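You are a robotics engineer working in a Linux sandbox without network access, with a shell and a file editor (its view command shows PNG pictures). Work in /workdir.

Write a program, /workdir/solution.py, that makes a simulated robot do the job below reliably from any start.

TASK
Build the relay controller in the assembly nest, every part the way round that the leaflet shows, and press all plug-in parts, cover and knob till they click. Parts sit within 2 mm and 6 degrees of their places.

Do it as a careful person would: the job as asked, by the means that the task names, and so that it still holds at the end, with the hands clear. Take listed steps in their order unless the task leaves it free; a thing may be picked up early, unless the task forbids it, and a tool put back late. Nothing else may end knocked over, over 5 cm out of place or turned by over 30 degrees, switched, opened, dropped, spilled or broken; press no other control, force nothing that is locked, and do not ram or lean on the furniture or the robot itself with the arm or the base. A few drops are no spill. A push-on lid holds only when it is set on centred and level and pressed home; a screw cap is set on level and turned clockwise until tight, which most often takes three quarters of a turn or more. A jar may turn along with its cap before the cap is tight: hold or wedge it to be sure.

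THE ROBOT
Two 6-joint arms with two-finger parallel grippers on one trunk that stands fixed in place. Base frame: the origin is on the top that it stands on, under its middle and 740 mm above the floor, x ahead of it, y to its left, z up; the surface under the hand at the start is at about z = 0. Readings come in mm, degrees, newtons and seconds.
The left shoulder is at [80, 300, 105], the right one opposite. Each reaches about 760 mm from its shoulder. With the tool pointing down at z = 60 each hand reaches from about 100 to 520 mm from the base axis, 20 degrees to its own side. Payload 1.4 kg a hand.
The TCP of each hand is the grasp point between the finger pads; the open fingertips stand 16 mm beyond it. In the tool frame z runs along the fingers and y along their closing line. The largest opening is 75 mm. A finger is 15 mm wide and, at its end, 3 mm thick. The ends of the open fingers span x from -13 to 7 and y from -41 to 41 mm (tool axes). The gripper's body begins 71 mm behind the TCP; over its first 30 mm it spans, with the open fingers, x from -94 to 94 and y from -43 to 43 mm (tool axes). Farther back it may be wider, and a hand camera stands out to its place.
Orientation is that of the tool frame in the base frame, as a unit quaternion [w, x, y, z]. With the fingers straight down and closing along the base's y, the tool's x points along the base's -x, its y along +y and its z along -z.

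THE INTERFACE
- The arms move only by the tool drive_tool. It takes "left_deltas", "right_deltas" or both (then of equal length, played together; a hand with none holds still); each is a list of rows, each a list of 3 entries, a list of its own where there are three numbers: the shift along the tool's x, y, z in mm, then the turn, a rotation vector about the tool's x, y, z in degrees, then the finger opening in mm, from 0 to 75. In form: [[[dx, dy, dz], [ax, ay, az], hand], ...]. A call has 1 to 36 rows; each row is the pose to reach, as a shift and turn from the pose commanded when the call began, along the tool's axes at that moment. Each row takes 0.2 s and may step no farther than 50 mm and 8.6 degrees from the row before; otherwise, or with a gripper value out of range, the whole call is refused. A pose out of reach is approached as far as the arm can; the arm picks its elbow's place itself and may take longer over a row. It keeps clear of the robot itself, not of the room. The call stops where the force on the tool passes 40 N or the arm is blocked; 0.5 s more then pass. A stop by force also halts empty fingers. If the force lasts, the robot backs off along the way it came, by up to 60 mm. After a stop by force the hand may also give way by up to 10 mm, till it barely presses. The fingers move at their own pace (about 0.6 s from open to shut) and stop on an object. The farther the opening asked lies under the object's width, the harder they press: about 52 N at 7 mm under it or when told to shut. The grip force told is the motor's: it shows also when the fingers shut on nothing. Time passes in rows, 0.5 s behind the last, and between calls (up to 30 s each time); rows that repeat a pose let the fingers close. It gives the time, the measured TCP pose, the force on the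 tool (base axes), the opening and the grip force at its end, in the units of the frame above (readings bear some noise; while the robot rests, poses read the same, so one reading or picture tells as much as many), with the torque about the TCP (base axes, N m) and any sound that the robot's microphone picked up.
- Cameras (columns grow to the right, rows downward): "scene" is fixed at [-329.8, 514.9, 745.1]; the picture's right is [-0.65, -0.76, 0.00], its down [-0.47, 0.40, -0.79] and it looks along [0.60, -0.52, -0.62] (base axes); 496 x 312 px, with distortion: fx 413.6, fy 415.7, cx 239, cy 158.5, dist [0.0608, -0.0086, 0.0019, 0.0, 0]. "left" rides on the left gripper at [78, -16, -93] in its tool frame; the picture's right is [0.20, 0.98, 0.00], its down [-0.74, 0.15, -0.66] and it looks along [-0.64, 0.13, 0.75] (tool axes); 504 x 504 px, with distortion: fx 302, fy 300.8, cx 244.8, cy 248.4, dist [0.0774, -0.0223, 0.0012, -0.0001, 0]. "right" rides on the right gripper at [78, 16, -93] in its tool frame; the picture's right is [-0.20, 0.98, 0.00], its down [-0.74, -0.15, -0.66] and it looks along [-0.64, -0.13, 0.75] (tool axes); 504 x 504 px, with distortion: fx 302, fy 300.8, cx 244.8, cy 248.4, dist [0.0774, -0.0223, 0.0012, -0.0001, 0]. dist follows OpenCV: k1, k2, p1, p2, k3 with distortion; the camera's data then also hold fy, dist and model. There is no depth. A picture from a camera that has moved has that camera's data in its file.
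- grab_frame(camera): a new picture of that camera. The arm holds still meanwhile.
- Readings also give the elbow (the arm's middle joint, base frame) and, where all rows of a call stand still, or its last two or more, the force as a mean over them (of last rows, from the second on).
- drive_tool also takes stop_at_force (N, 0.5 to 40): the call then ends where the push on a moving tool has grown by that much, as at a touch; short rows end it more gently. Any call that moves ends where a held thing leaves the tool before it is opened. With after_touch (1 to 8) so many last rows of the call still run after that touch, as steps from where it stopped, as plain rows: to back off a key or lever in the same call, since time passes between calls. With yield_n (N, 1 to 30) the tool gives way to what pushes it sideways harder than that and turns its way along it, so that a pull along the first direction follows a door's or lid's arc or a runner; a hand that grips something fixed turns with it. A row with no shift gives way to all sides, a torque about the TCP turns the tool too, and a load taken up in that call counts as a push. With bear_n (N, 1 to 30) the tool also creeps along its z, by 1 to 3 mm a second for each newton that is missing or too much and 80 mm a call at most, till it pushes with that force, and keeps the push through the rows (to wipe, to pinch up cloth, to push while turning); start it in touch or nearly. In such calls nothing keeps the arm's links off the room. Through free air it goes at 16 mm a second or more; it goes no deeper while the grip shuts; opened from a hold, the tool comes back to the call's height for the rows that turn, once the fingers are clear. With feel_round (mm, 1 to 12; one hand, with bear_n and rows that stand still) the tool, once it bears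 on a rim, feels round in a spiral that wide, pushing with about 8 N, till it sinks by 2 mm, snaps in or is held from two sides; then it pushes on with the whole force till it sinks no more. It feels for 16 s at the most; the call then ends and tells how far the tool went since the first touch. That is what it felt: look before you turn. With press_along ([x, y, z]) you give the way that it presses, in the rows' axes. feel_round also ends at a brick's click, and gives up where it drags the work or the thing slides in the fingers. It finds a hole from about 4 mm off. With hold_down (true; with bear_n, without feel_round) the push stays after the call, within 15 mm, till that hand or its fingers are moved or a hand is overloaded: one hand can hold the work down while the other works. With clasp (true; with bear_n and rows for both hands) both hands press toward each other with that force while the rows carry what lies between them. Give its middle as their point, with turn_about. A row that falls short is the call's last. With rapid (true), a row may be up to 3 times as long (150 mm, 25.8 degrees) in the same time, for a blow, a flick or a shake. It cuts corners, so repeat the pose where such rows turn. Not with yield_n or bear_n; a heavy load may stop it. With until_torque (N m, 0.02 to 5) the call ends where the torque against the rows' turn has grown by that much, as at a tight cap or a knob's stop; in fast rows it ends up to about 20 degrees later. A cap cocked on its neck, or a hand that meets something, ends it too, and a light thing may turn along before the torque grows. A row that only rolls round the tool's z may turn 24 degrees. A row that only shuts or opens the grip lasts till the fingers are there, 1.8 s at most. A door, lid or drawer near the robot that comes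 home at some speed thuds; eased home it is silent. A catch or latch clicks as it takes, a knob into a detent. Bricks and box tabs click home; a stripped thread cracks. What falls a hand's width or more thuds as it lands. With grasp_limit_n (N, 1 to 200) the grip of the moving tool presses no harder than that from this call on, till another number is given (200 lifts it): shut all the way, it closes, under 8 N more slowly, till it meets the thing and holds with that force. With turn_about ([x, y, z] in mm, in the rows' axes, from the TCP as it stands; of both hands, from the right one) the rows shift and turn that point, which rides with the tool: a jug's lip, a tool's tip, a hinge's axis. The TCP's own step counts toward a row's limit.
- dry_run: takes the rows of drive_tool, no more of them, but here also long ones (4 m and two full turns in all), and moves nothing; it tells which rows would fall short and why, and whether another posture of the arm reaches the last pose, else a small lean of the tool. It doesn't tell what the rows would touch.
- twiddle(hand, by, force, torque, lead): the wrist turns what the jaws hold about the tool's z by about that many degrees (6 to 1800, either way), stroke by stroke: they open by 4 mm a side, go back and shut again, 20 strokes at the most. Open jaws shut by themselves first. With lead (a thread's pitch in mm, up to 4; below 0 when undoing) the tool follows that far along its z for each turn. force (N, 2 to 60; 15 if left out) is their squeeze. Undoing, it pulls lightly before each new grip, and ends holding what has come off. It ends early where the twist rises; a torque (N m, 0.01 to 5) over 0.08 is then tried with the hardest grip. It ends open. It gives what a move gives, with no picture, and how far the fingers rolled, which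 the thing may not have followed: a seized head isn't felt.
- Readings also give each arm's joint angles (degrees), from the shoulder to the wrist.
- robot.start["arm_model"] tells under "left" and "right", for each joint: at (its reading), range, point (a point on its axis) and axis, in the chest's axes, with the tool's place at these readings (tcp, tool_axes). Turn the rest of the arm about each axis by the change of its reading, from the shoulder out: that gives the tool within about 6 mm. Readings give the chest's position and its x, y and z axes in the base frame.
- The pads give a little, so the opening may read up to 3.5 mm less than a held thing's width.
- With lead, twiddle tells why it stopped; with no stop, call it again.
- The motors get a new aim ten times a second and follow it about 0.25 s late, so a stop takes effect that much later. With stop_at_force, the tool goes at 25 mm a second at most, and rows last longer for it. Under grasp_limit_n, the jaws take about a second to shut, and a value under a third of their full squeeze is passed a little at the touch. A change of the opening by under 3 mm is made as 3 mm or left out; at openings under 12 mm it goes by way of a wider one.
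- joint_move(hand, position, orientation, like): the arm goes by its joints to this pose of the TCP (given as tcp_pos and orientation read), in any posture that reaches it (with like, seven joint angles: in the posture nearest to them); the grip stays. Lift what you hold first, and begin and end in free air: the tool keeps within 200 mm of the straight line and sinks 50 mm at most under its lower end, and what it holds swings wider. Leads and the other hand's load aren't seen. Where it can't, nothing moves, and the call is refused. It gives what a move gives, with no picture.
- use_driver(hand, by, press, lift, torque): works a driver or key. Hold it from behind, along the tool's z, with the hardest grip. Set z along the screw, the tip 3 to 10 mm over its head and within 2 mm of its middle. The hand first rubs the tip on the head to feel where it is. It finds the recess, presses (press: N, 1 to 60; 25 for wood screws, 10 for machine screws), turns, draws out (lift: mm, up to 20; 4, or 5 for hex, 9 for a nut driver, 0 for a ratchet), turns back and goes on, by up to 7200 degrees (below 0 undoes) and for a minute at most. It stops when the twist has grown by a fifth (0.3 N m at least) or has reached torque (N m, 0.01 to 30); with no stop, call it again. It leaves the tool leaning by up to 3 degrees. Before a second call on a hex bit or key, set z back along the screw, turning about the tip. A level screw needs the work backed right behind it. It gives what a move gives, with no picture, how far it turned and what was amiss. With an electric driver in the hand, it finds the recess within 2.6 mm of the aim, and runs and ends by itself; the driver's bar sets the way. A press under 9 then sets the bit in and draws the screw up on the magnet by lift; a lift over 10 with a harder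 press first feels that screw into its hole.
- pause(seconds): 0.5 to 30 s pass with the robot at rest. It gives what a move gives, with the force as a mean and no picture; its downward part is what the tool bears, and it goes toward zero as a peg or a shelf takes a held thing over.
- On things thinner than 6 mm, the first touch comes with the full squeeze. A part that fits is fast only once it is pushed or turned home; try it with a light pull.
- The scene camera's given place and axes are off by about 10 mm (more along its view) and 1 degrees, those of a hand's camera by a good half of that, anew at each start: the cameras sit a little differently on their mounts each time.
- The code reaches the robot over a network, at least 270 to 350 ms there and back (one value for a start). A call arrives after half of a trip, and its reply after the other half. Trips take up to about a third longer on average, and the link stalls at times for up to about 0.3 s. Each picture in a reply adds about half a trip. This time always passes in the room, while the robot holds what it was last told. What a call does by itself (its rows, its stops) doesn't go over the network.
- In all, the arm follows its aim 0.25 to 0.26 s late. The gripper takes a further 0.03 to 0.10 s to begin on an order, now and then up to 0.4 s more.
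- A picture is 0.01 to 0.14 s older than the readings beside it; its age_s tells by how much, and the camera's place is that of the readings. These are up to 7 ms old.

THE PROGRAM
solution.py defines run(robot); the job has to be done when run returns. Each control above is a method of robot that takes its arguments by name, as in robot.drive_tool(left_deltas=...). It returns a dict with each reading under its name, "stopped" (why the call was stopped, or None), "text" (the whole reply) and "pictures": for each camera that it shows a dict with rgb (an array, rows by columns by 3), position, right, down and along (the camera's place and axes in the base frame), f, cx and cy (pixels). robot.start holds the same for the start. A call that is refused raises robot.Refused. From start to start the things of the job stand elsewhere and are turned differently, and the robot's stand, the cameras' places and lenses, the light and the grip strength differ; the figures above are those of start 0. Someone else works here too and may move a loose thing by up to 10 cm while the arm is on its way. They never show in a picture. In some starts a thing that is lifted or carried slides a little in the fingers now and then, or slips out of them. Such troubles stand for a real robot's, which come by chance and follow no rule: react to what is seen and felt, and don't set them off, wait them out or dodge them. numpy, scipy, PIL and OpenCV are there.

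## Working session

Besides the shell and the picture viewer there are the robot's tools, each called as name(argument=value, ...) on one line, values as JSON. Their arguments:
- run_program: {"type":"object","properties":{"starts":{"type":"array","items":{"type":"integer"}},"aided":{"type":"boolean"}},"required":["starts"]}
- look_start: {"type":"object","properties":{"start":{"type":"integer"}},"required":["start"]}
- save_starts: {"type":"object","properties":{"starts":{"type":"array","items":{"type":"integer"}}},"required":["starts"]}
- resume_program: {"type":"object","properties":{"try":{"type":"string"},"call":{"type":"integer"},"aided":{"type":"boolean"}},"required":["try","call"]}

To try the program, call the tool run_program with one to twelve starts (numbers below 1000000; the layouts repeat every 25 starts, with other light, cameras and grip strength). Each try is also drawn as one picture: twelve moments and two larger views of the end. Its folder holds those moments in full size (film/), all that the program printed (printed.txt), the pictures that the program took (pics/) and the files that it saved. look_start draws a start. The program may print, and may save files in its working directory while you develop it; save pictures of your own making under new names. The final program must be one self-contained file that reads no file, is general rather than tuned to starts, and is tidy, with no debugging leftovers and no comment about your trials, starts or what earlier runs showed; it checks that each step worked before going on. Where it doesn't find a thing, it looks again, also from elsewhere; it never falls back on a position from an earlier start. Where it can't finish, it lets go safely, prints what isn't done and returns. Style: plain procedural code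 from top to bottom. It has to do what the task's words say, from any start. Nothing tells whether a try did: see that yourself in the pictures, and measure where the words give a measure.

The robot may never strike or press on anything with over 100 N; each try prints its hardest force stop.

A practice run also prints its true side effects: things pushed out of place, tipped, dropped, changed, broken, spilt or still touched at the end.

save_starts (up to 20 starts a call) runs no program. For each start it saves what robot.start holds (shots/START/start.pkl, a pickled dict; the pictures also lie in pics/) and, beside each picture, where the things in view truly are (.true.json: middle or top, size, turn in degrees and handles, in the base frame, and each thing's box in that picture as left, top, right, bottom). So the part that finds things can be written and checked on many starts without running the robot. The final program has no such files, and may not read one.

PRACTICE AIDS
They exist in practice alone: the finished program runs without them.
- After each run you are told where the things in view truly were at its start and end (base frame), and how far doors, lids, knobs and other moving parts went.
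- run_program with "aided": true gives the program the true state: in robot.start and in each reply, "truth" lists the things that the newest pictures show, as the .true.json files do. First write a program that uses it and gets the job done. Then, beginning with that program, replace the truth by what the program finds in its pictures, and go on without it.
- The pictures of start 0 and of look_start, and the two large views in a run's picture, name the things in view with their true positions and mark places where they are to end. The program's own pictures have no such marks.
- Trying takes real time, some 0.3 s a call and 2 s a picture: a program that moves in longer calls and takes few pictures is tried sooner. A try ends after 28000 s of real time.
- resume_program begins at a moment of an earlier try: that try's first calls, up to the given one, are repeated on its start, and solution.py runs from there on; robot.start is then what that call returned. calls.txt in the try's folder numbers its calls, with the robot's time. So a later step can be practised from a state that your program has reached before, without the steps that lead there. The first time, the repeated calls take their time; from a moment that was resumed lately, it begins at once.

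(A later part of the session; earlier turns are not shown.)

```bash
cd /workdir; ls; wc -l src/*.py; cat build.sh
```

```text
build.sh
dev
exp
pics
runs
shots
solution.py
src
start0
v
   91 src/10_geometry.py
  167 src/20_arms.py
  187 src/30_shapes.py
   75 src/35_bulk.py
  381 src/40_vision.py
   82 src/50_calibration.py
  146 src/60_motion.py
  273 src/70_finding.py
  142 src/80_planning.py
  115 src/85_handling.py
   31 src/90_job.py
 1690 total
#!/bin/bash
# build.sh [experiment file]  -> lib.py (library only) and solution.py
cd /workdir
python - "$@" <<'P'
import glob,sys
lib='\n\n'.join(open(f).read() for f in sorted(glob.glob('src/*.py')))
open('dev/lib.py','w').write(lib+'\n\ndef say(*a): print(*a)\ndef mark(*a): pass\n')
import re
if sys.argv[1:]==['final']: lib=''.join(l for l in lib.splitlines(True) if not re.match(r'\s*(say|mark)\(',l))
if len(sys.argv)>1: open('solution.py','w').write(lib if sys.argv[1]=='final' else lib+'\n\n'+open('dev/logger.py').read()+'\n\n'+open(sys.argv[1]).read())
P
```

```bash
cd /workdir; cat src/10_geometry.py src/20_arms.py src/30_shapes.py
```

```text
"""Builds the relay controller in the assembly nest.

Lengths are in mm and angles in radians unless degrees are named. A pose is a 4 x 4 matrix.
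The world frame is the robot's base frame, levelled so that the mat lies at z = 0.
"""
import itertools

import cv2
import numpy as np
from scipy.spatial import ConvexHull
from scipy.spatial.transform import Rotation


# ---------------------------------------------------------------- poses

def pose(rotation=None, place=(0, 0, 0)):
    T = np.eye(4)
    if rotation is not None:
        T[:3, :3] = rotation
    T[:3, 3] = place
    return T


def shift(x=0, y=0, z=0):
    return pose(None, (x, y, z))


def twist(step):
    """The pose of a shift (first three numbers) and a rotation vector (last three)."""
    return pose(Rotation.from_rotvec(step[3:]).as_matrix(), step[:3])


def untwist(T):
    return np.concatenate([T[:3, 3], Rotation.from_matrix(T[:3, :3]).as_rotvec()])


def hinge(axis, angle, place=(0, 0, 0)):
    """A turn about coordinate axis 0, 1 or 2."""
    T = pose(None, place)
    i, j = (axis + 1) % 3, (axis + 2) % 3
    T[i, i] = T[j, j] = np.cos(angle)
    T[j, i] = np.sin(angle)
    T[i, j] = -T[j, i]
    return T


def pitched(degrees):
    return hinge(1, np.radians(degrees))


def yawed(degrees):
    return hinge(2, np.radians(degrees))


def inverse(T):
    return pose(T[:3, :3].T, -T[:3, :3].T @ T[:3, 3])


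def adjoint(T):
    """The matrix that turns a small twist in the frame T into the same twist in T's parent frame."""
    matrix = np.kron(np.eye(2), T[:3, :3])
    matrix[:3, 3:] = np.cross(T[:3, 3], T[:3, :3].T).T
    return matrix


def variances(spread):
    """Three spreads in mm and three in degrees, squared."""
    return np.concatenate([spread[:3], np.radians(spread[3:])]) ** 2.0


def moved(T, points):
    return points @ T[:3, :3].T + T[:3, 3]


def raised(T, height):
    return shift(z=height) @ T


def apart(A, B):
    """Distance in mm and angle in degrees between two poses."""
    step = untwist(inverse(A) @ B)
    return np.linalg.norm(step[:3]), np.degrees(np.linalg.norm(step[3:]))


def unit(vectors):
    return vectors / np.maximum(np.linalg.norm(vectors, axis=-1, keepdims=True), 1e-9)


def nearest_rotation(matrix):
    u, _, vt = np.linalg.svd(matrix)
    return u @ vt
# ---------------------------------------------------------------- the arms

SIDE = {"left": 1, "right": -1}
OTHER = {"left": "right", "right": "left"}
LOWEST = np.radians([-148, -88, 2, -88, 2, -118])
HIGHEST = np.radians([173, 118, 175, 88, 178, 118])
JOINT_AXES = [2, 1, 1, 1, 0, 2]
SHOULDER, UPPER_ARM, FOREARM, WRIST, HAND = 20, 264, (-60, 0, 245), 74, (44, 0, 166.3)
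LINK_MASSES = [(1, (0, 0, 132), 1.4), (2, (-30, 0, 122), 1.0), (3, (0, 0, 37), 0.45),
               (5, (0, 0, 16), 0.4), (5, (9, 0, 86), 0.8)]
MOUNT = {hand: pose(nearest_rotation(np.array([[0.2027 * s, -0.7387, -0.6428], [0.9792, 0.1529 * s, 0.1330 * s],
                                               [0, -0.6564, 0.7544]])), (77.5, -16 * s, -92.8))
         for hand, s in SIDE.items()}
SAG = np.radians([0, 0.035, 0.1, 0.33, 0.66, 0.07])

# What is learnt about each arm: its stand's pose, joint offsets, sag per N m and the camera's seat.
STAND, OFFSETS, GIVE, SEAT = slice(0, 6), slice(6, 12), slice(12, 18), slice(18, 24)

# Everything that the program knows at the moment; filled in by begin().
NOW = {}


def joint_signs(hand):
    return np.array([-SIDE[hand], 1, 1, 1, -SIDE[hand], -SIDE[hand]])


def chain(hand, q):
    """The frames of the six joints and of the tool, for an arm that is exactly as read."""
    angles = joint_signs(hand) * (q - [0, 0, 0, 0, np.pi / 2, 0])
    places = [(60, 300 * SIDE[hand], 105), (SHOULDER, 0, 0), (0, 0, UPPER_ARM), FOREARM, (0, 0, WRIST), (0, 0, 0)]
    frames = [np.eye(4)]
    for axis, angle, place in zip(JOINT_AXES, angles, places):
        frames.append(frames[-1] @ hinge(axis, angle, place))
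    return np.array(frames[1:] + [frames[-1] @ shift(*HAND)])


def unchain(hand, T, slack=0.0):
    """The joint angles of chain() for a tool pose, or None if it is too far off."""
    wrist = T[:3, 3] - T[:3, :3] @ HAND - (60, 300 * SIDE[hand], 105)
    heading = np.arctan2(wrist[1], wrist[0])
    R = hinge(2, -heading)[:3, :3] @ T[:3, :3]
    pitch = np.arctan2(R[0, 2], R[2, 2])
    out = np.hypot(wrist[0], wrist[1]) - SHOULDER - WRIST * np.sin(pitch)
    up = wrist[2] - WRIST * np.cos(pitch)
    forearm = np.hypot(FOREARM[0], FOREARM[2])
    cosine = (out ** 2 + up ** 2 - UPPER_ARM ** 2 - forearm ** 2) / (2 * UPPER_ARM * forearm)
    if abs(cosine) > 1 + slack:
        return None
    bend = np.arccos(np.clip(cosine, -1, 1))
    lean = np.arctan2(out, up) - np.arctan2(forearm * np.sin(bend), UPPER_ARM + forearm * np.cos(bend))
    elbow = bend - np.arctan2(FOREARM[0], FOREARM[2])
    nod = (pitch - lean - elbow + np.pi) % (2 * np.pi) - np.pi
    angles = [heading, lean, elbow, nod, np.arcsin(np.clip(-R[1, 2], -1, 1)), np.arctan2(R[1, 0], R[1, 1])]
    return joint_signs(hand) * angles + [0, 0, 0, 0, np.pi / 2, 0]


def joint_axes(hand, frames):
    return frames[np.arange(6), :3, JOINT_AXES] * joint_signs(hand)[:, None]


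def gravity_torques(hand, q):
    """N m on each joint from the arm's own weight."""
    frames = chain(hand, q)
    axes = joint_axes(hand, frames)
    torques = np.zeros(6)
    for link, centre, mass in LINK_MASSES:
        lever = (frames[link, :3, :3] @ centre + frames[link, :3, 3] - frames[:6, :3, 3])[:link + 1]
        torques[:link + 1] += 0.00981 * mass * (axes[:link + 1, 1] * lever[:, 0] - axes[:link + 1, 0] * lever[:, 1])
    return torques


def reading_error(hand, q):
    learnt = NOW["learnt"][hand]
    return learnt[OFFSETS] + learnt[GIVE] * gravity_torques(hand, q)


def true_chain(hand, q):
    """Where the joints and the tool are in the world when the joints read q."""
    return twist(NOW["learnt"][hand][STAND]) @ chain(hand, q + reading_error(hand, q))


def tool_pose(hand, q=None):
    return true_chain(hand, NOW["joints"][hand] if q is None else q)[-1]


def camera_seat(hand):
    return MOUNT[hand] @ twist(NOW["learnt"][hand][SEAT])


def spare(q):
    """Degrees left to the nearest joint limit, or to the stretched elbow."""
    return np.degrees(min((q - LOWEST).min(), (HIGHEST - q).min(), q[2] - np.radians(18)))


def joints_for(hand, T, margin=2.0):
    """The joint readings at which the tool truly has pose T, or None if that is out of reach."""
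    true = unchain(hand, inverse(twist(NOW["learnt"][hand][STAND])) @ T)
    if true is None or spare(true) < margin - 8:
        return None
    q = true - reading_error(hand, true - reading_error(hand, true))
    return q if spare(q) >= margin else None


def read_pose(reply, hand):
    w, x, y, z = reply[hand + "_orientation"]
    return pose(Rotation.from_quat([x, y, z, w]).as_matrix(), reply[hand + "_tcp_pos"])


def note(reply):
    NOW["reply"] = reply
    for hand in SIDE:
        NOW["joints"][hand] = unchain(hand, read_pose(reply, hand), slack=1)
        NOW["gap"][hand] = reply[hand + "_finger_gap"]
    return reply


def in_between(hand, path):
    """The joint path cut up into steps that drive_tool takes as rows, slower near both ends."""
    fine = [a + (b - a) * f for a, b in zip(path, path[1:]) for f in np.arange(1, 41) / 40]
    fine = np.array([path[0]] + fine)
    tools = [chain(hand, q)[-1] for q in fine]
    lengths = [max(mm / 44, degrees / 7.8, 1e-6) for mm, degrees in map(apart, tools, tools[1:])]
    way = np.concatenate([[0], np.cumsum(lengths)])
    steps = np.minimum(1.0, np.minimum(np.arange(1, 999) * 0.4, 1))
    count = next(n for n in range(1, 999) if np.minimum(steps[:n], steps[:n][::-1]).sum() >= way[-1])
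    marks = np.cumsum(np.minimum(steps[:count], steps[:count][::-1]))
    return list(np.stack([np.interp(marks / marks[-1] * way[-1], way, joint) for joint in fine.T], 1))


def send(rows, opening=None, **options):
    """Commands rows of joint angles for one or both hands; tells why the motion was cut short, if it was."""
    count = max(map(len, rows.values()))
    for first in range(0, count, 36):
        arguments, ends = {}, {}
        for hand, path in rows.items():
            if opening is not None:
                NOW["opening"][hand] = opening
            back = inverse(chain(hand, NOW["command"][hand])[-1])
            part = [path[min(i, len(path) - 1)] for i in range(first, min(first + 36, count))]
            steps = [untwist(back @ chain(hand, q)[-1]) for q in part]
            arguments[hand + "_deltas"] = [[s[:3].tolist(), np.degrees(s[3:]).tolist(), float(NOW["opening"][hand])]
                                           for s in steps]
            ends[hand] = part[-1]
        reply = note(NOW["robot"].drive_tool(**arguments, **options))
        if reply["stopped"]:
            NOW["command"].update({hand: NOW["joints"][hand] for hand in rows})
            return reply["stopped"]
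        NOW["command"].update(ends)
    return None


def restate(hand):
    """Commands the pose that the hand is read at, so that the robot and the program agree on the command."""
    reply = NOW["reply"]
    NOW["command"][hand] = NOW["joints"][hand]
    note(NOW["robot"].joint_move(hand=hand, position=reply[hand + "_tcp_pos"], orientation=reply[hand + "_orientation"],
                                 like=reply[hand + "_joint angles"]))


def begin(robot):
    NOW.clear()
    NOW.update(robot=robot, joints={}, gap={}, opening={}, things={}, held={}, sightings=[], misses=[],
               chance=np.random.default_rng(0), balance={hand: np.ones(3) for hand in SIDE},
               learnt={hand: np.concatenate([np.zeros(12), SAG, np.zeros(6)]) for hand in SIDE})
    note(robot.start)
    NOW["command"] = dict(NOW["joints"])
    NOW["opening"] = {hand: min(75, round(NOW["gap"][hand])) for hand in SIDE}
# ---------------------------------------------------------------- shapes
# A shape is a set of coloured convex solids with its origin in the middle of its underside.
# Parts share the nest's axes: x along it, away from the yellow mark, and y away from its label.

COLOURS = {"mat": (135, 180, 172), "pale": (205, 205, 205), "dark": (45, 48, 55), "yellow": (230, 198, 55),
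           "orange": (205, 120, 42), "red": (200, 55, 50), "teal": (45, 164, 170), "green": (65, 170, 104),
           "pcb": (40, 105, 85), "blue": (25, 70, 130), "pink": (240, 178, 196),
           "hole": (5, 5, 5), "steel": (180, 185, 188), "digits": (60, 58, 62), "grey": (70, 78, 88)}
PAINTS = list(COLOURS)
PALETTE = np.array(list(COLOURS.values()), float)


def box(x, y, z):
    """Corners of a box; each extent is a pair, or one number for as much to both sides of zero."""
    return list(itertools.product(*[(-e, e) if np.isscalar(e) else e for e in (x, y, z)]))


def span(middle, half):
    return middle - half, middle + half


def drum(x, y, radius, z, sides=20):
    angles = np.arange(sides) * 2 * np.pi / sides
    return [(x + radius * np.cos(a), y + radius * np.sin(a), height) for a in angles for height in z]


def patch(x, y, z):
    return box(x, y, (z - 0.1, z + 0.05))


def pin(half, y, top, tip=(1, 0.4, 1.5)):
    return box(half, y, (tip[2], top + 0.1)) + box(half - tip[0], (y[0] + tip[1], y[1] - tip[1]), (0, 0))


def ring(x, half_x, half_y, profile):
    """Four bars round a rectangle; the profile gives (distance in from the outside, height)."""
    return [bar for s in (-1, 1) for bar in (
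        [(x + s * (half_x - d), y, z) for y in (-half_y, half_y) for d, z in profile],
        [(x + u, s * (half_y - d), z) for u in (-half_x, half_x) for d, z in profile])]


def nest_solids():
    stop = [(0, 8), (7.4, 8), (7.4, 15.3), (2.45, 15.3), (0, 12.8)]
    solids = [(box(124.7, 44.8, (7.9, 8)), "pale"), (patch((-123, -113), 8, 8), "yellow")]
    solids += [([(sx * x, sy * (28.6 + d), z) for x in (62, 110) for d, z in stop], "dark")
               for sx in (-1, 1) for sy in (-1, 1)]
    return solids + [([(sx * (102.6 + d), y, z) for y in ys for d, z in stop], "dark")
                     for sx, ys in ((1, (-28.6, 28.6)), (-1, (10, 28.6)), (-1, (-28.6, -10)))]


def base_solids():
    bars = [box(102, 28, (0, 2))] + ring(0, 102, 28, [(0, 0), (5, 0), (5, 8), (0, 8)])
    bars += ring(0, 99.1, 25.1, [(0, 8), (0, 11.75), (2.1, 13.3), (2.1, 8)])
    bars += [box(span(x, 4), 23.1, (1, 5.2)) for x in (-74, -25, 25, 74)]
    bars += [drum(x, -16, 2, (1, 9.6), 8) + [(x, -16, 12)] for x in (-74, 74)]
    return [(bar, "grey") for bar in bars] + [(box((-110.7, -102), 7.7, (0.3, 5.4)), "yellow")]


def board_solids():
    solids = [(box(96, 22, (1.5, 1.6)), "blue"), (box(span(-88, 6), 16, (1.6, 18)), "green"),
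              (box(span(88, 6), 12.5, (1.6, 18)), "orange"), (box(span(14.4, 10.8), 13.7, (1.6, 26.3)), "dark")]
    solids += [(box(span(x, 3.5), 15, (1.6, 22)), "dark") for x in (34, 62)]
    rim = [(0, 8), (2.2, 8), (2.2, 9.1), (0.3, 11.3), (0, 11.3)]
    for x, half_x, half_y, slot, ys in [(x, 9.1, 17.2, 4, (-10, 3, 10)) for x in RELAY_XS] + [(FUSE_X, 7.3, 18.8, 3, (-10, 10))]:
        solids += [(bar, "dark") for bar in [box(span(x, half_x), half_y, (1.6, 8))] + ring(x, half_x, half_y, rim)]
        solids += [(patch(span(x, slot), span(y, 1.2), 8), "hole") for y in ys]
    return solids


def cover_solids():
    solids = [(box(102, 28, (0, 13.75)), "pale"), (box(73, 28, (0, 38.3)), "pale"), (patch((-66, 22), 22, 38.3), "blue"),
              (patch((30.3, 66.2), (0.6, 20.6), 38.3), "dark"), (drum(48, -12, 5.3, (38.2, 38.35), 16), "dark")]
    solids += [(patch(x, 17.3, 13.75), "dark") for x in ((80.6, 95.2), (-95.2, -80.6))]
    return solids + [(box(span(-62.8 + 6 * k, 1), 28.05, (16.8, 29.7)), "dark") for k in range(9)]


def relay_solids(paint):
    return ([(box(6.25, 14.5, (6, 30)), paint), (patch(6.2, (-13.7, -8.5), 30), "pale")]
            + [(pin(3.5, span(y, 0.75), 6), "steel") for y in (-10, 3, 10)])


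def fuse_solids():
    return [(box(4.7, 16, (5.7, 27)), "red")] + [(pin(3, span(y, 0.5), 5.7), "steel") for y in (-10, 10)]


def plug_solids(paint, half, prongs, poles):
    solids = [(box(6.4, half, (8.2, 27)), paint)] + [(pin(3, y, 8.2, (0.6, 0.6, 1.2)), paint) for y in prongs]
    for y in (np.arange(poles) - (poles - 1) / 2) * 7.6:
        solids += [(box((6.3, 6.45), span(y, 2.5), (15.4, 20)), "hole"), (drum(0, y, 2.6, (26.9, 27.1), 10), "steel")]
    return solids


def display_solids():
    return [(box(20, 22, (8, 9.6)), "pcb"), (box(15.8, (3, 18.8), (9.6, 20.3)), "steel"), (patch(15.6, (3.2, 18.6), 20.3), "digits"),
            (box(6, (-18, -6), (9.6, 15.2)), "steel"), (drum(0, -12, 2.8, (15.2, 35), 12), "steel"),
            (box(span(-14, 0.5), 12, (0, 8)), "dark"), (box(span(14, 0.5), 12, (0, 8)), "dark")]


def finger_solids(gap):
    sections = [[(x, gap / 2 + y, z) for x in (back, 6.7 - 0.5 * (z == 16)) for y in (inner, outer)]
                for z, back, inner, outer in FINGER]
    return [([(x, s * y, z) for x, y, z in a + b], "dark") for a, b in zip(sections, sections[1:]) for s in (-1, 1)]


def hull(points):
    """The planes and the edges of the convex solid round some points."""
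    shell = ConvexHull(points)
    planes, face = np.unique(np.round(shell.equations, 5) + 0.0, axis=0, return_inverse=True)
    edges = {tuple(sorted(np.delete(corners, k))) for i, corners in enumerate(shell.simplices) for k in range(3)
             if face[i] != face[shell.neighbors[i, k]]}
    return planes, shell.points[np.array(sorted(edges))]


def make_bulk(clouds, step=12.0, padding=0.0):
    """Tables for keeping some convex clouds of points clear of others, by padding at least."""
    clouds = [np.array(cloud, float) for cloud in clouds]
    corners, skin = np.vstack(clouds), []
    for shell in map(ConvexHull, clouds):
        for triangle in shell.points[shell.simplices]:
            count = int(np.ptp(triangle, axis=0).max() / step * 1.5) + 1
            i, j = np.tril_indices(count + 1)
            skin.append(np.column_stack([count - i, i - j, j]) / count @ triangle)
    skin = np.vstack(skin)
    skin = np.vstack([corners, skin[np.unique(np.round(skin / step), axis=0, return_index=True)[1]]])
    middle = (corners.min(0) + corners.max(0)) / 2
    return dict(clouds=clouds, planes=np.array([np.resize(hull(cloud)[0], (12, 4)) for cloud in clouds]) - (0, 0, 0, padding),
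                skin=np.vstack([skin.T, np.ones(len(skin))]), middle=np.append(middle, 1), padding=padding,
                radius=np.linalg.norm(corners - middle, axis=1).max() + padding)


def make_shape(solids, step, body=None, bulk=None):
    """Tables for drawing a shape, for finding it in pictures and for keeping clear of it.

    body is the box that its outline follows; bulk are simpler solids to keep clear of.
    """
    corners = np.vstack([points for points, _ in solids])
    body = corners if body is None else np.array(body, float)
    low, high = body.min(0), body.max(0)
    hulls = [hull(np.array(points, float)) for points, _ in solids]
    shape = dict(planes=np.array([np.vstack([planes] + [(0, 0, 0, -1)] * (24 - len(planes))) for planes, _ in hulls]),
                 paint=np.array([PAINTS.index(paint) for _, paint in solids]), middle=(low + high) / 2, half=(high - low) / 2,
                 corners=np.array(box(*zip(corners.min(0), corners.max(0)))), radius=np.linalg.norm(high - low) / 2)
    shape["bulk"] = make_bulk([shape["corners"]] if bulk is None else bulk, 12 * step)
    dots = []
    for a, b in np.vstack([edges for _, edges in hulls]):
        length = np.linalg.norm(b - a)
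        count = max(1, int(length / step))
        along = (np.arange(count)[:, None] + 0.5) / count
        dots.append(np.hstack([a + (b - a) * along, np.tile((b - a) / length, (count, 1)), np.minimum(along, 1 - along) * length]))
    shape["dots"] = np.vstack(dots)
    return shape


# Finger sections in the tool frame: z, x of the sloping back, and y of the inner and outer face.
FINGER = [(16, -4.4, 0.1, 2.4), (14, -6, 0, 3.1), (0, -18.6, 0.1, 5.5), (-11.5, -28.9, 0.8, 7.6),
          (-30, -45.6, 1.9, 15.4), (-50, -68, 3.1, 23.8), (-62, -94, 4.5, 25)]
RELAY_XS, FUSE_X = (-59, -41, -23), -6.5
LEAFLET = [(x, y, z) for x in (-210, 210) for y, z in ((-96.5, 0), (38, 265), (40, 264), (-94.5, 0))]

SHAPES = {
    "nest": make_shape(nest_solids(), 1.2, box(124.7, 44.8, (0, 8)), [box(124.7, 44.8, (0, 8))] + [s for s, _ in nest_solids()[2:]]),
    "base": make_shape(base_solids(), 1.2, box(102, 28, (0, 10))),
    "board": make_shape(board_solids(), 0.8, box(96, 22, (0, 10)), [box(96, 22, (0, 1.6))] + [s for s, _ in board_solids()[1:6]]
                        + [box((-68, 1), 18.8, (0, 11.3))]),
    "cover": make_shape(cover_solids(), 1.0, None, [s for s, _ in cover_solids()[:2]]),
    "yellow relay": make_shape(relay_solids("yellow"), 0.5, box(6.25, 14.5, (6, 30))),
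    "teal relay": make_shape(relay_solids("teal"), 0.5, box(6.25, 14.5, (6, 30))),
    "fuse": make_shape(fuse_solids(), 0.5, box(4.7, 16, (5.7, 27))),
    "orange plug": make_shape(plug_solids("orange", 12, [(-10, -3.7), (-0.6, 9.8)], 3), 0.5),
    "green plug": make_shape(plug_solids("green", 15.5, [(-13.3, -6.9), (-3.9, 13.4)], 4), 0.5),
    "display": make_shape(display_solids(), 0.5, box(20, 22, (8, 12)), [box(20, 22, (0, 9.6)), box(15.8, (3, 18.8), (9, 20.3)),
                                                                        box(3, span(-12, 3), (9, 35))]),
    "knob": make_shape([(drum(0, 0, 10, (0, 16)), "dark"), (drum(0, 0, 8, (15.9, 16.1)), "pale")], 0.5),
    "tray": make_shape([(box(88, 56, (0, 14)), "pale"), (patch(85, 53, 14), "pink")], 2.0),
    "bin": make_shape([(box(75, 55, (0, 60)), "dark")], 2.0),
    "leaflet": make_shape([(LEAFLET, "pale")], 3.0, None, [LEAFLET + box(210, (0, 96.5), (0, 0))]),
}
FINGER_SHAPES = {}


def finger_shape(gap):
    gap = -1.4 if gap < 0.5 else round(gap * 4) / 4
    if gap not in FINGER_SHAPES:
        shape = make_shape(finger_solids(gap), 0.7, None, [box(1, 1, 1)])
        shape["dots"] = shape["dots"][(shape["dots"][:, 2] > -46) & (shape["dots"][:, 0] > -42)]
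        FINGER_SHAPES[gap] = shape
    return FINGER_SHAPES[gap]
```

```bash
cd /workdir; cat src/35_bulk.py src/50_calibration.py src/60_motion.py
```

```text
# ---------------------------------------------------------------- keeping clear
# What moves is a list of (bulk, pose). What it must keep clear of is a table of planes, 12 for each convex solid.

LINKS = [(frame, make_bulk([cloud], 45, 8)) for frame, cloud in [
    (0, box(40, 40, (-90, 35))), (1, box(33, 40, (-33, 297))), (2, box(33, 38, 33) + box((-90, -30), 33, (30, 70))),
    (2, box((-90, -30), 36, (30, 275))), (3, box((-98, 35), 33, (20, 105))), (4, box(32, 32, (-30, 60)))]]
FIXTURES = make_bulk([box((14, 86), span(300 * side, 100), (0, 22)) for side in (-1, 1)]
                     + [drum(0, 0, 54, (0, 75), 10), drum(0, 0, 34, (0, 900), 8)], 200, 3)
FLOOR = make_bulk([box(2000, 2000, (-100, 0))], 4000)
WALL = make_bulk([box(2000, (100, 200), 2000)], 4000)
MARK = make_bulk([box((-125, -111), 10, (7, 9))])
RAIL = make_bulk([box((-94, 7), 43, (-84, -64)), box((-80, 2), 43, (-102, -84))], 18, 3)
MOTOR = make_bulk([drum(-44, 0, 31, (-170, -100), 10)], 25, 4)
LENS = make_bulk([box(12, 12, (-28, 2))], 10, 3)
STALK = make_bulk([box((-16, 78), 6, (-122, -104))], 15, 3)


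def finger_bulks(side):
    sections = [[(x, side * y, z) for x in (back, 6.7) for y in (inner, outer)] for z, back, inner, outer in FINGER + [(-74, -94, 4.5, 25)]]
    clouds = [a + b for a, b in zip(sections, sections[1:])]
    return make_bulk(clouds[:3], 4), make_bulk([clouds[3], clouds[4], clouds[5] + clouds[6]], 12, 1)


FINGERS = [(bulk, side) for side in (-1, 1) for bulk in finger_bulks(side)]


def link_bulks(frames):
    return [(bulk, frames[frame]) for frame, bulk in LINKS]


def gripper_bulks(hand, T, gap):
    """The four pieces of the fingers, then the rest of a gripper whose tool is at T."""
    return ([(bulk, T @ shift(y=side * gap / 2)) for bulk, side in FINGERS]
            + [(RAIL, T), (MOTOR, T), (LENS, T @ camera_seat(hand)), (STALK, T @ shift(y=-10 * SIDE[hand]))])


def held_bulks(hand, T):
    thing = NOW["held"].get(hand)
    return [(SHAPES[thing["kind"]]["bulk"], T @ thing["grip"])] if thing else []


def arm_bulks(hand, q):
    frames = true_chain(hand, q)
    return gripper_bulks(hand, frames[-1], NOW["gap"][hand]) + held_bulks(hand, frames[-1]) + link_bulks(frames)


def table_of(placed):
    return np.vstack([bulk["planes"] @ inverse(T) for bulk, T in placed])


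def surroundings(skip=(), floor=0):
    """The table of the mat, the robot's fixed parts, the wall behind the leaflet and all things at rest but those to skip."""
    things = [t for t in NOW["things"].values() if not any(t is other for other in [*skip, *NOW["held"].values()])]
    return table_of([(FLOOR, shift(z=floor)), (FIXTURES, np.eye(4))] + [(SHAPES[t["kind"]]["bulk"], t["pose"]) for t in things]
                    + [(WALL, t["pose"]) for t in things if t["kind"] == "leaflet"])


def leeways(movers, table, most=30.0):
    """For each solid of a table, about how near the movers come to it, up to most."""
    gaps = np.full(len(table), float(most))
    for bulk, T in movers:
        near = np.flatnonzero((table @ (T @ bulk["middle"])).max(1) < bulk["radius"] + most)
        if len(near):
            gaps[near] = np.minimum(gaps[near], (table[near] @ T @ bulk["skin"]).max(1).min(1) - bulk["padding"])
    return gaps


def leeway(movers, table, most=30.0):
    return leeways(movers, table, most).min()


def arm_leeways(hand, q, table, most=30.0):
    """leeways() of a whole arm, with those of its hand from its own shoulder and upper arm at the end."""
    movers = arm_bulks(hand, q)
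    return np.append(leeways(movers[:-6] + movers[-4:], table, most), leeways(movers[:-6], table_of(movers[-6:-4]), most))
# ---------------------------------------------------------------- calibration
# The readings are off by degrees, so the arms' errors are learnt from every sighting of a thing at rest.

def first_guess_stiffness():
    own = np.concatenate([variances([2, 2, 2, 0.3, 0.3, 0.3]), np.radians([1.2, 2, 2, 2.5, 2, 1.5]) ** 2, (0.4 * SAG + 1e-5) ** 2,
                          variances([6, 6, 6, 0.45, 0.45, 0.45])])
    shared = np.diag(np.concatenate([variances([0, 0, 10, 1.2, 1.2, 0]), np.zeros(18)]))
    return np.linalg.inv(np.diag(np.tile(own, 2)) + np.kron(np.ones((2, 2)), shared))


def resting_error(thing):
    """How far a thing's middle lies above its height at rest, and how it is tilted."""
    rest, T, middle = thing["rest"], thing["pose"], SHAPES[thing["kind"]]["middle"]
    up = T[:3, :3] @ rest[2, :3]
    return np.array([0, 0, moved(T, middle)[2] - moved(rest, middle)[2], -up[1], up[0], 0])


def calibrate(rounds=3):
    """Adjusts the arms' errors and the poses of the sighted things to all sightings so far."""
    sightings = NOW["sightings"]
    things = list({id(s["thing"]): s["thing"] for s in sightings if s["thing"]}.values())
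    column = {id(thing): 48 + 6 * k for k, thing in enumerate(things)}
    guess = np.tile(np.concatenate([np.zeros(12), SAG, np.zeros(6)]), 2)
    for left in range(rounds - 1, -1, -1):
        matrix, vector = np.zeros((48 + 6 * len(things),) * 2), np.zeros(48 + 6 * len(things))
        matrix[:48, :48] = first_guess_stiffness()
        vector[:48] = matrix[:48, :48] @ (guess - np.concatenate([NOW["learnt"][hand] for hand in SIDE]))
        for thing in things:
            at = column[id(thing)] + np.arange(6)
            firmness = 1 / variances([300, 300, 0.3, 0.15, 0.15, 300] if thing["flat"] else [300, 300, 8, 20, 20, 300])
            matrix[at, at] += firmness
            vector[at] -= firmness * resting_error(thing)
        for sighting in sightings:
            hand, thing, seen = sighting["hand"], sighting["thing"], sighting["seen"]
            frames = true_chain(hand, sighting["joints"])
            camera = frames[-1] @ camera_seat(hand)
            anchor = (thing["pose"] if thing else frames[-1]) @ inverse(sighting["local"])
            error = untwist(inverse(camera @ seen) @ anchor)
            into, from_camera = adjoint(inverse(anchor)), adjoint(inverse(seen))
            slopes = np.zeros((6, 30))
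            slopes[:, SEAT] = -from_camera
            noise = np.diag(variances([0.15] * 6))
            at = (0 if hand == "left" else 24) + np.arange(24)
            if thing:
                axes = joint_axes(hand, frames)
                slopes[:, STAND] = -into
                slopes[:, OFFSETS] = -into @ np.hstack([np.cross(frames[:6, :3, 3], axes), axes]).T
                slopes[:, GIVE] = slopes[:, OFFSETS] * gravity_torques(hand, sighting["joints"])
                slopes[:, 24:] = into @ adjoint(pose(None, moved(thing["pose"], SHAPES[thing["kind"]]["middle"])))
                at = np.concatenate([at, column[id(thing)] + np.arange(6)])
                sight = np.concatenate([seen[:3, :3].T @ seen[:3, 3], np.zeros(3)]) * 0.5 / SHAPES[thing["kind"]]["radius"] ** 1.1
                noise += from_camera @ np.diag(variances([0.5, 0.5, 0.5, 0.1, 0.1, 0.1])) @ from_camera.T + np.outer(sight, sight)
            soften = np.linalg.inv(np.eye(6) + sighting["matrix"] @ noise)
            firm, pull = soften @ sighting["matrix"], soften @ (sighting["vector"] - sighting["matrix"] @ error)
            sighting["misfit"] = pull @ np.linalg.solve(firm + 1e-6 * np.eye(6), pull)
            weight = 1 / (1 + sighting["misfit"] / (25 * 3 ** left))
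            slopes = slopes[:, :len(at)]
            matrix[np.ix_(at, at)] += weight * slopes.T @ firm @ slopes
            vector[at] += weight * slopes.T @ pull
        step = np.linalg.solve(matrix, vector)
        for k, hand in enumerate(SIDE):
            NOW["learnt"][hand] = NOW["learnt"][hand] + step[24 * k:24 * k + 24]
        for thing in things:
            middle = pose(None, moved(thing["pose"], SHAPES[thing["kind"]]["middle"]))
            thing["pose"] = middle @ twist(step[column[id(thing)]:][:6]) @ inverse(middle) @ thing["pose"]


def calibrate_seat(picture):
    """Learns where the camera sits from the outline of the open fingers; tells whether they were found."""
    seat = camera_seat(picture["hand"])
    view = [(dict(picture, covered=np.zeros_like(picture["covered"])), np.eye(4), [])]
    best = (None, 0, [])
    for attempt in range(16):
        start = shift(*NOW["chance"].normal(0, 5 * (attempt > 0), 3)) @ inverse(seat)
        result = fit(view, finger_shape(picture["hands"][picture["hand"]][1]), start, [10, 10, 10, 0.5, 0.5, 0.5], (12, 8, 5, 3, 1.5, 0.8), np.eye(4))
        best = max(best, result, key=lambda r: r[1])
        if best[1] > 0.78 and attempt > 1:
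            break
    if best[1] > 0.6:
        NOW["sightings"].append(dict(best[2][0], thing=None))
        calibrate(5)
    return best[1]
# ---------------------------------------------------------------- moving

class Trouble(Exception):
    """A step went wrong, and has to be tried again."""


LEVERS = np.array([450, 420, 330, 220, 150, 110])
FRICTION = np.radians([0.27, 0.33, 0.25, 0.35, 0.3, 0.3])
PARKED = np.radians([-25, -28, 108, 80, 90, 0])


def stride(a, b):
    """About how many mm the arm sweeps between two sets of joint angles."""
    return np.linalg.norm((np.asarray(b) - a) * LEVERS, axis=-1)


def route(hand, goal, tries=150):
    """A clear path of joint angles from the hand's command to a goal, or None."""
    start, chance = NOW["command"][hand], NOW["chance"]
    table = np.vstack([surroundings(floor=35), table_of(arm_bulks(OTHER[hand], NOW["joints"][OTHER[hand]]))])
    ends = [(q, arm_leeways(hand, q, table, 60) - 1.5) for q in (start, goal)]

    def spare_room(q):
        needed = np.min([np.minimum(room + 0.2 * stride(q, end), 22) for end, room in ends], 0)
        return (arm_leeways(hand, q, table, 60) - needed).min()

    def clear(a, b):
        done, length = 0, stride(a, b) + 1e-6
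        while done < length:
            room = spare_room(a + (b - a) * done / length)
            if room < 0:
                return False
            done += 5 + 0.8 * room
        return True

    if clear(start, goal):
        return [start, goal]
    vias = [joints_for(hand, T) for q in (start, goal) for tool in [tool_pose(hand, q)]
            for T in (tool @ shift(z=-50), raised(tool, 45), raised(tool, 100))]
    vias += [(start + goal) / 2 - np.radians([0, lift, 0, 0, 0, 0]) for lift in (8, 20)]
    trees = [[start]], [[goal]]
    for attempt in range(tries):
        via = vias[attempt] if attempt < len(vias) else (chance.dirichlet([0.6, 0.6, 0.4]) @ [start, goal, PARKED]
                                                        + chance.normal(0, chance.uniform(0.05, 0.4), 6))
        if via is None or spare(via) < 2 or spare_room(via) < 0:
            continue
        links = [next((path for path in sorted(tree, key=lambda p: stride(p[-1], via))[:3] if clear(path[-1], via)), None) for tree in trees]
        if all(links):
            path, short = links[0] + [via] + links[1][::-1], [0]
            while short[-1] < len(path) - 1:
                short.append(next(k for k in range(len(path) - 1, 0, -1) if k == short[-1] + 1 or clear(path[short[-1]], path[k])))
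            return [path[k] for k in short]
        for tree, path in zip(trees, links):
            if path:
                tree.append(path + [via])
    return None


def shimmy(q):
    """Rows that rock the joints ever less round q, so that friction leaves them close to it."""
    return [q + size * np.radians([0.3, 0.35, -0.35, 0.4, 0.35, 0.35]) for size in (2.6, -2.1, 1.7, -1.3, 1, -0.7, 0.4, 0)]


def travel(hand, goal, opening=None, exact=False):
    """Goes through free air to some joint angles, after parking the other arm if it is in the way."""
    other = OTHER[hand]
    busy = other in NOW["held"] or stride(NOW["command"][other], PARKED) < 20
    crowded = leeway(arm_bulks(hand, goal), table_of(arm_bulks(other, NOW["joints"][other])), 70) < 70
    path = route(hand, goal, 150 if busy else 12) if busy or not crowded else None
    if path is None and not busy and goal is not PARKED:
        travel(other, PARKED)
    path = path or route(hand, goal)
    if path is None:
        raise Trouble(f"no clear way for the {hand} arm")
    rows = [row for leg in zip(path, path[1:]) for row in in_between(hand, leg)]
    stopped = send({hand: rows + (shimmy(goal) if exact else [])}, opening)
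    if stopped or stride(NOW["joints"][hand], goal) > 25:
        restate(hand)
        raise Trouble(f"the {hand} arm was stopped on its way: {stopped}")


def line_rows(hand, T, step):
    """Rows that take the tool straight to T, about step mm at a time, each leading by the joints' friction."""
    first = NOW["joints"][hand]
    origin = tool_pose(hand)
    change = untwist(inverse(origin) @ T)
    count = int(max(np.linalg.norm(change[:3]) / step, np.degrees(np.linalg.norm(change[3:])) / min(6, step / 2))) + 1
    rows = [joints_for(hand, origin @ twist(change * (k + 1) / count), -0.5) for k in range(count)]
    if any(q is None for q in rows):
        raise Trouble(f"the {hand} arm can't reach that far")
    return [q + FRICTION * np.tanh((q - first) / np.radians(0.15)) for q in rows]


def glide(hand, T, step=12, opening=None, **options):
    return send({hand: line_rows(hand, T, step)}, opening, **options)


def set_jaws(hand, opening, **options):
    send({hand: [NOW["command"][hand]]}, opening, **options)
    for _ in range(3):
        before = NOW["gap"][hand]
        if abs(before - opening) < 2.5:
            break
        send({hand: [NOW["command"][hand]]})
        if abs(NOW["gap"][hand] - before) < 0.5:
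            break


DOWN = pitched(180)
STANCES = [pose(Rotation.from_rotvec(np.radians(tilt) * np.array([np.cos(way), np.sin(way), 0])).as_matrix()) @ yawed(yaw) @ DOWN
           for tilt, ways in ((0, 1), (18, 6), (36, 8), (54, 8), (72, 8)) for way in np.arange(ways) * 2 * np.pi / ways
           for yaw in range(0, 360, 24)]


def viewpoint(hands, target, distance, dislike):
    """The hand and its joint angles for a clear view of a point in the free half of the picture.

    dislike gives a cost, in mm of travel, for the direction from the point to the camera.
    """
    options = []
    for hand in hands:
        camera = camera_seat(hand)
        aim = camera[:3, :3] @ unit(np.array([0, -0.4, 1]))
        for far, stance in itertools.product((1, 1.35, 1.9), STANCES):
            toward = -stance[:3, :3] @ aim
            T = pose(stance[:3, :3], target + toward * distance * far - stance[:3, :3] @ camera[:3, 3])
            q = unchain(hand, T) if toward[2] > 0.4 and T[2, 3] > 35 else None
            if q is not None and spare(q) > 3:
                options.append((dislike(toward) + 0.5 * stride(q, NOW["joints"][hand]) + 500 * (far - 1), len(options), hand, T))
    table = surroundings()
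    scene = [(SHAPES[t["kind"]], t["pose"]) for t in NOW["things"].values() if SHAPES[t["kind"]]["corners"][-1, 2] > 36]
    for _, _, hand, T in sorted(options):
        q = joints_for(hand, T, 4)
        if q is not None and arm_leeways(hand, q, table).min() > 22:
            back = inverse(T @ camera_seat(hand))
            sight = moved(back, target[None])
            blockers = [(shape, back @ P) for shape, P in scene if np.linalg.norm(moved(P, shape["middle"]) - target) > 25]
            if cast(blockers, sight / sight[:, 2:])[0][0] > sight[0, 2] - 15:
                return hand, q
    raise Trouble("no place to look from")


def look_at(target, distance, dislike=lambda toward: 300 * abs(toward[2] - 0.9), hands=None):
    hand, q = viewpoint(hands or [h for h in SIDE if h not in NOW["held"]], np.array(target, float), distance, dislike)
    travel(hand, q)
    return snap(hand)
```

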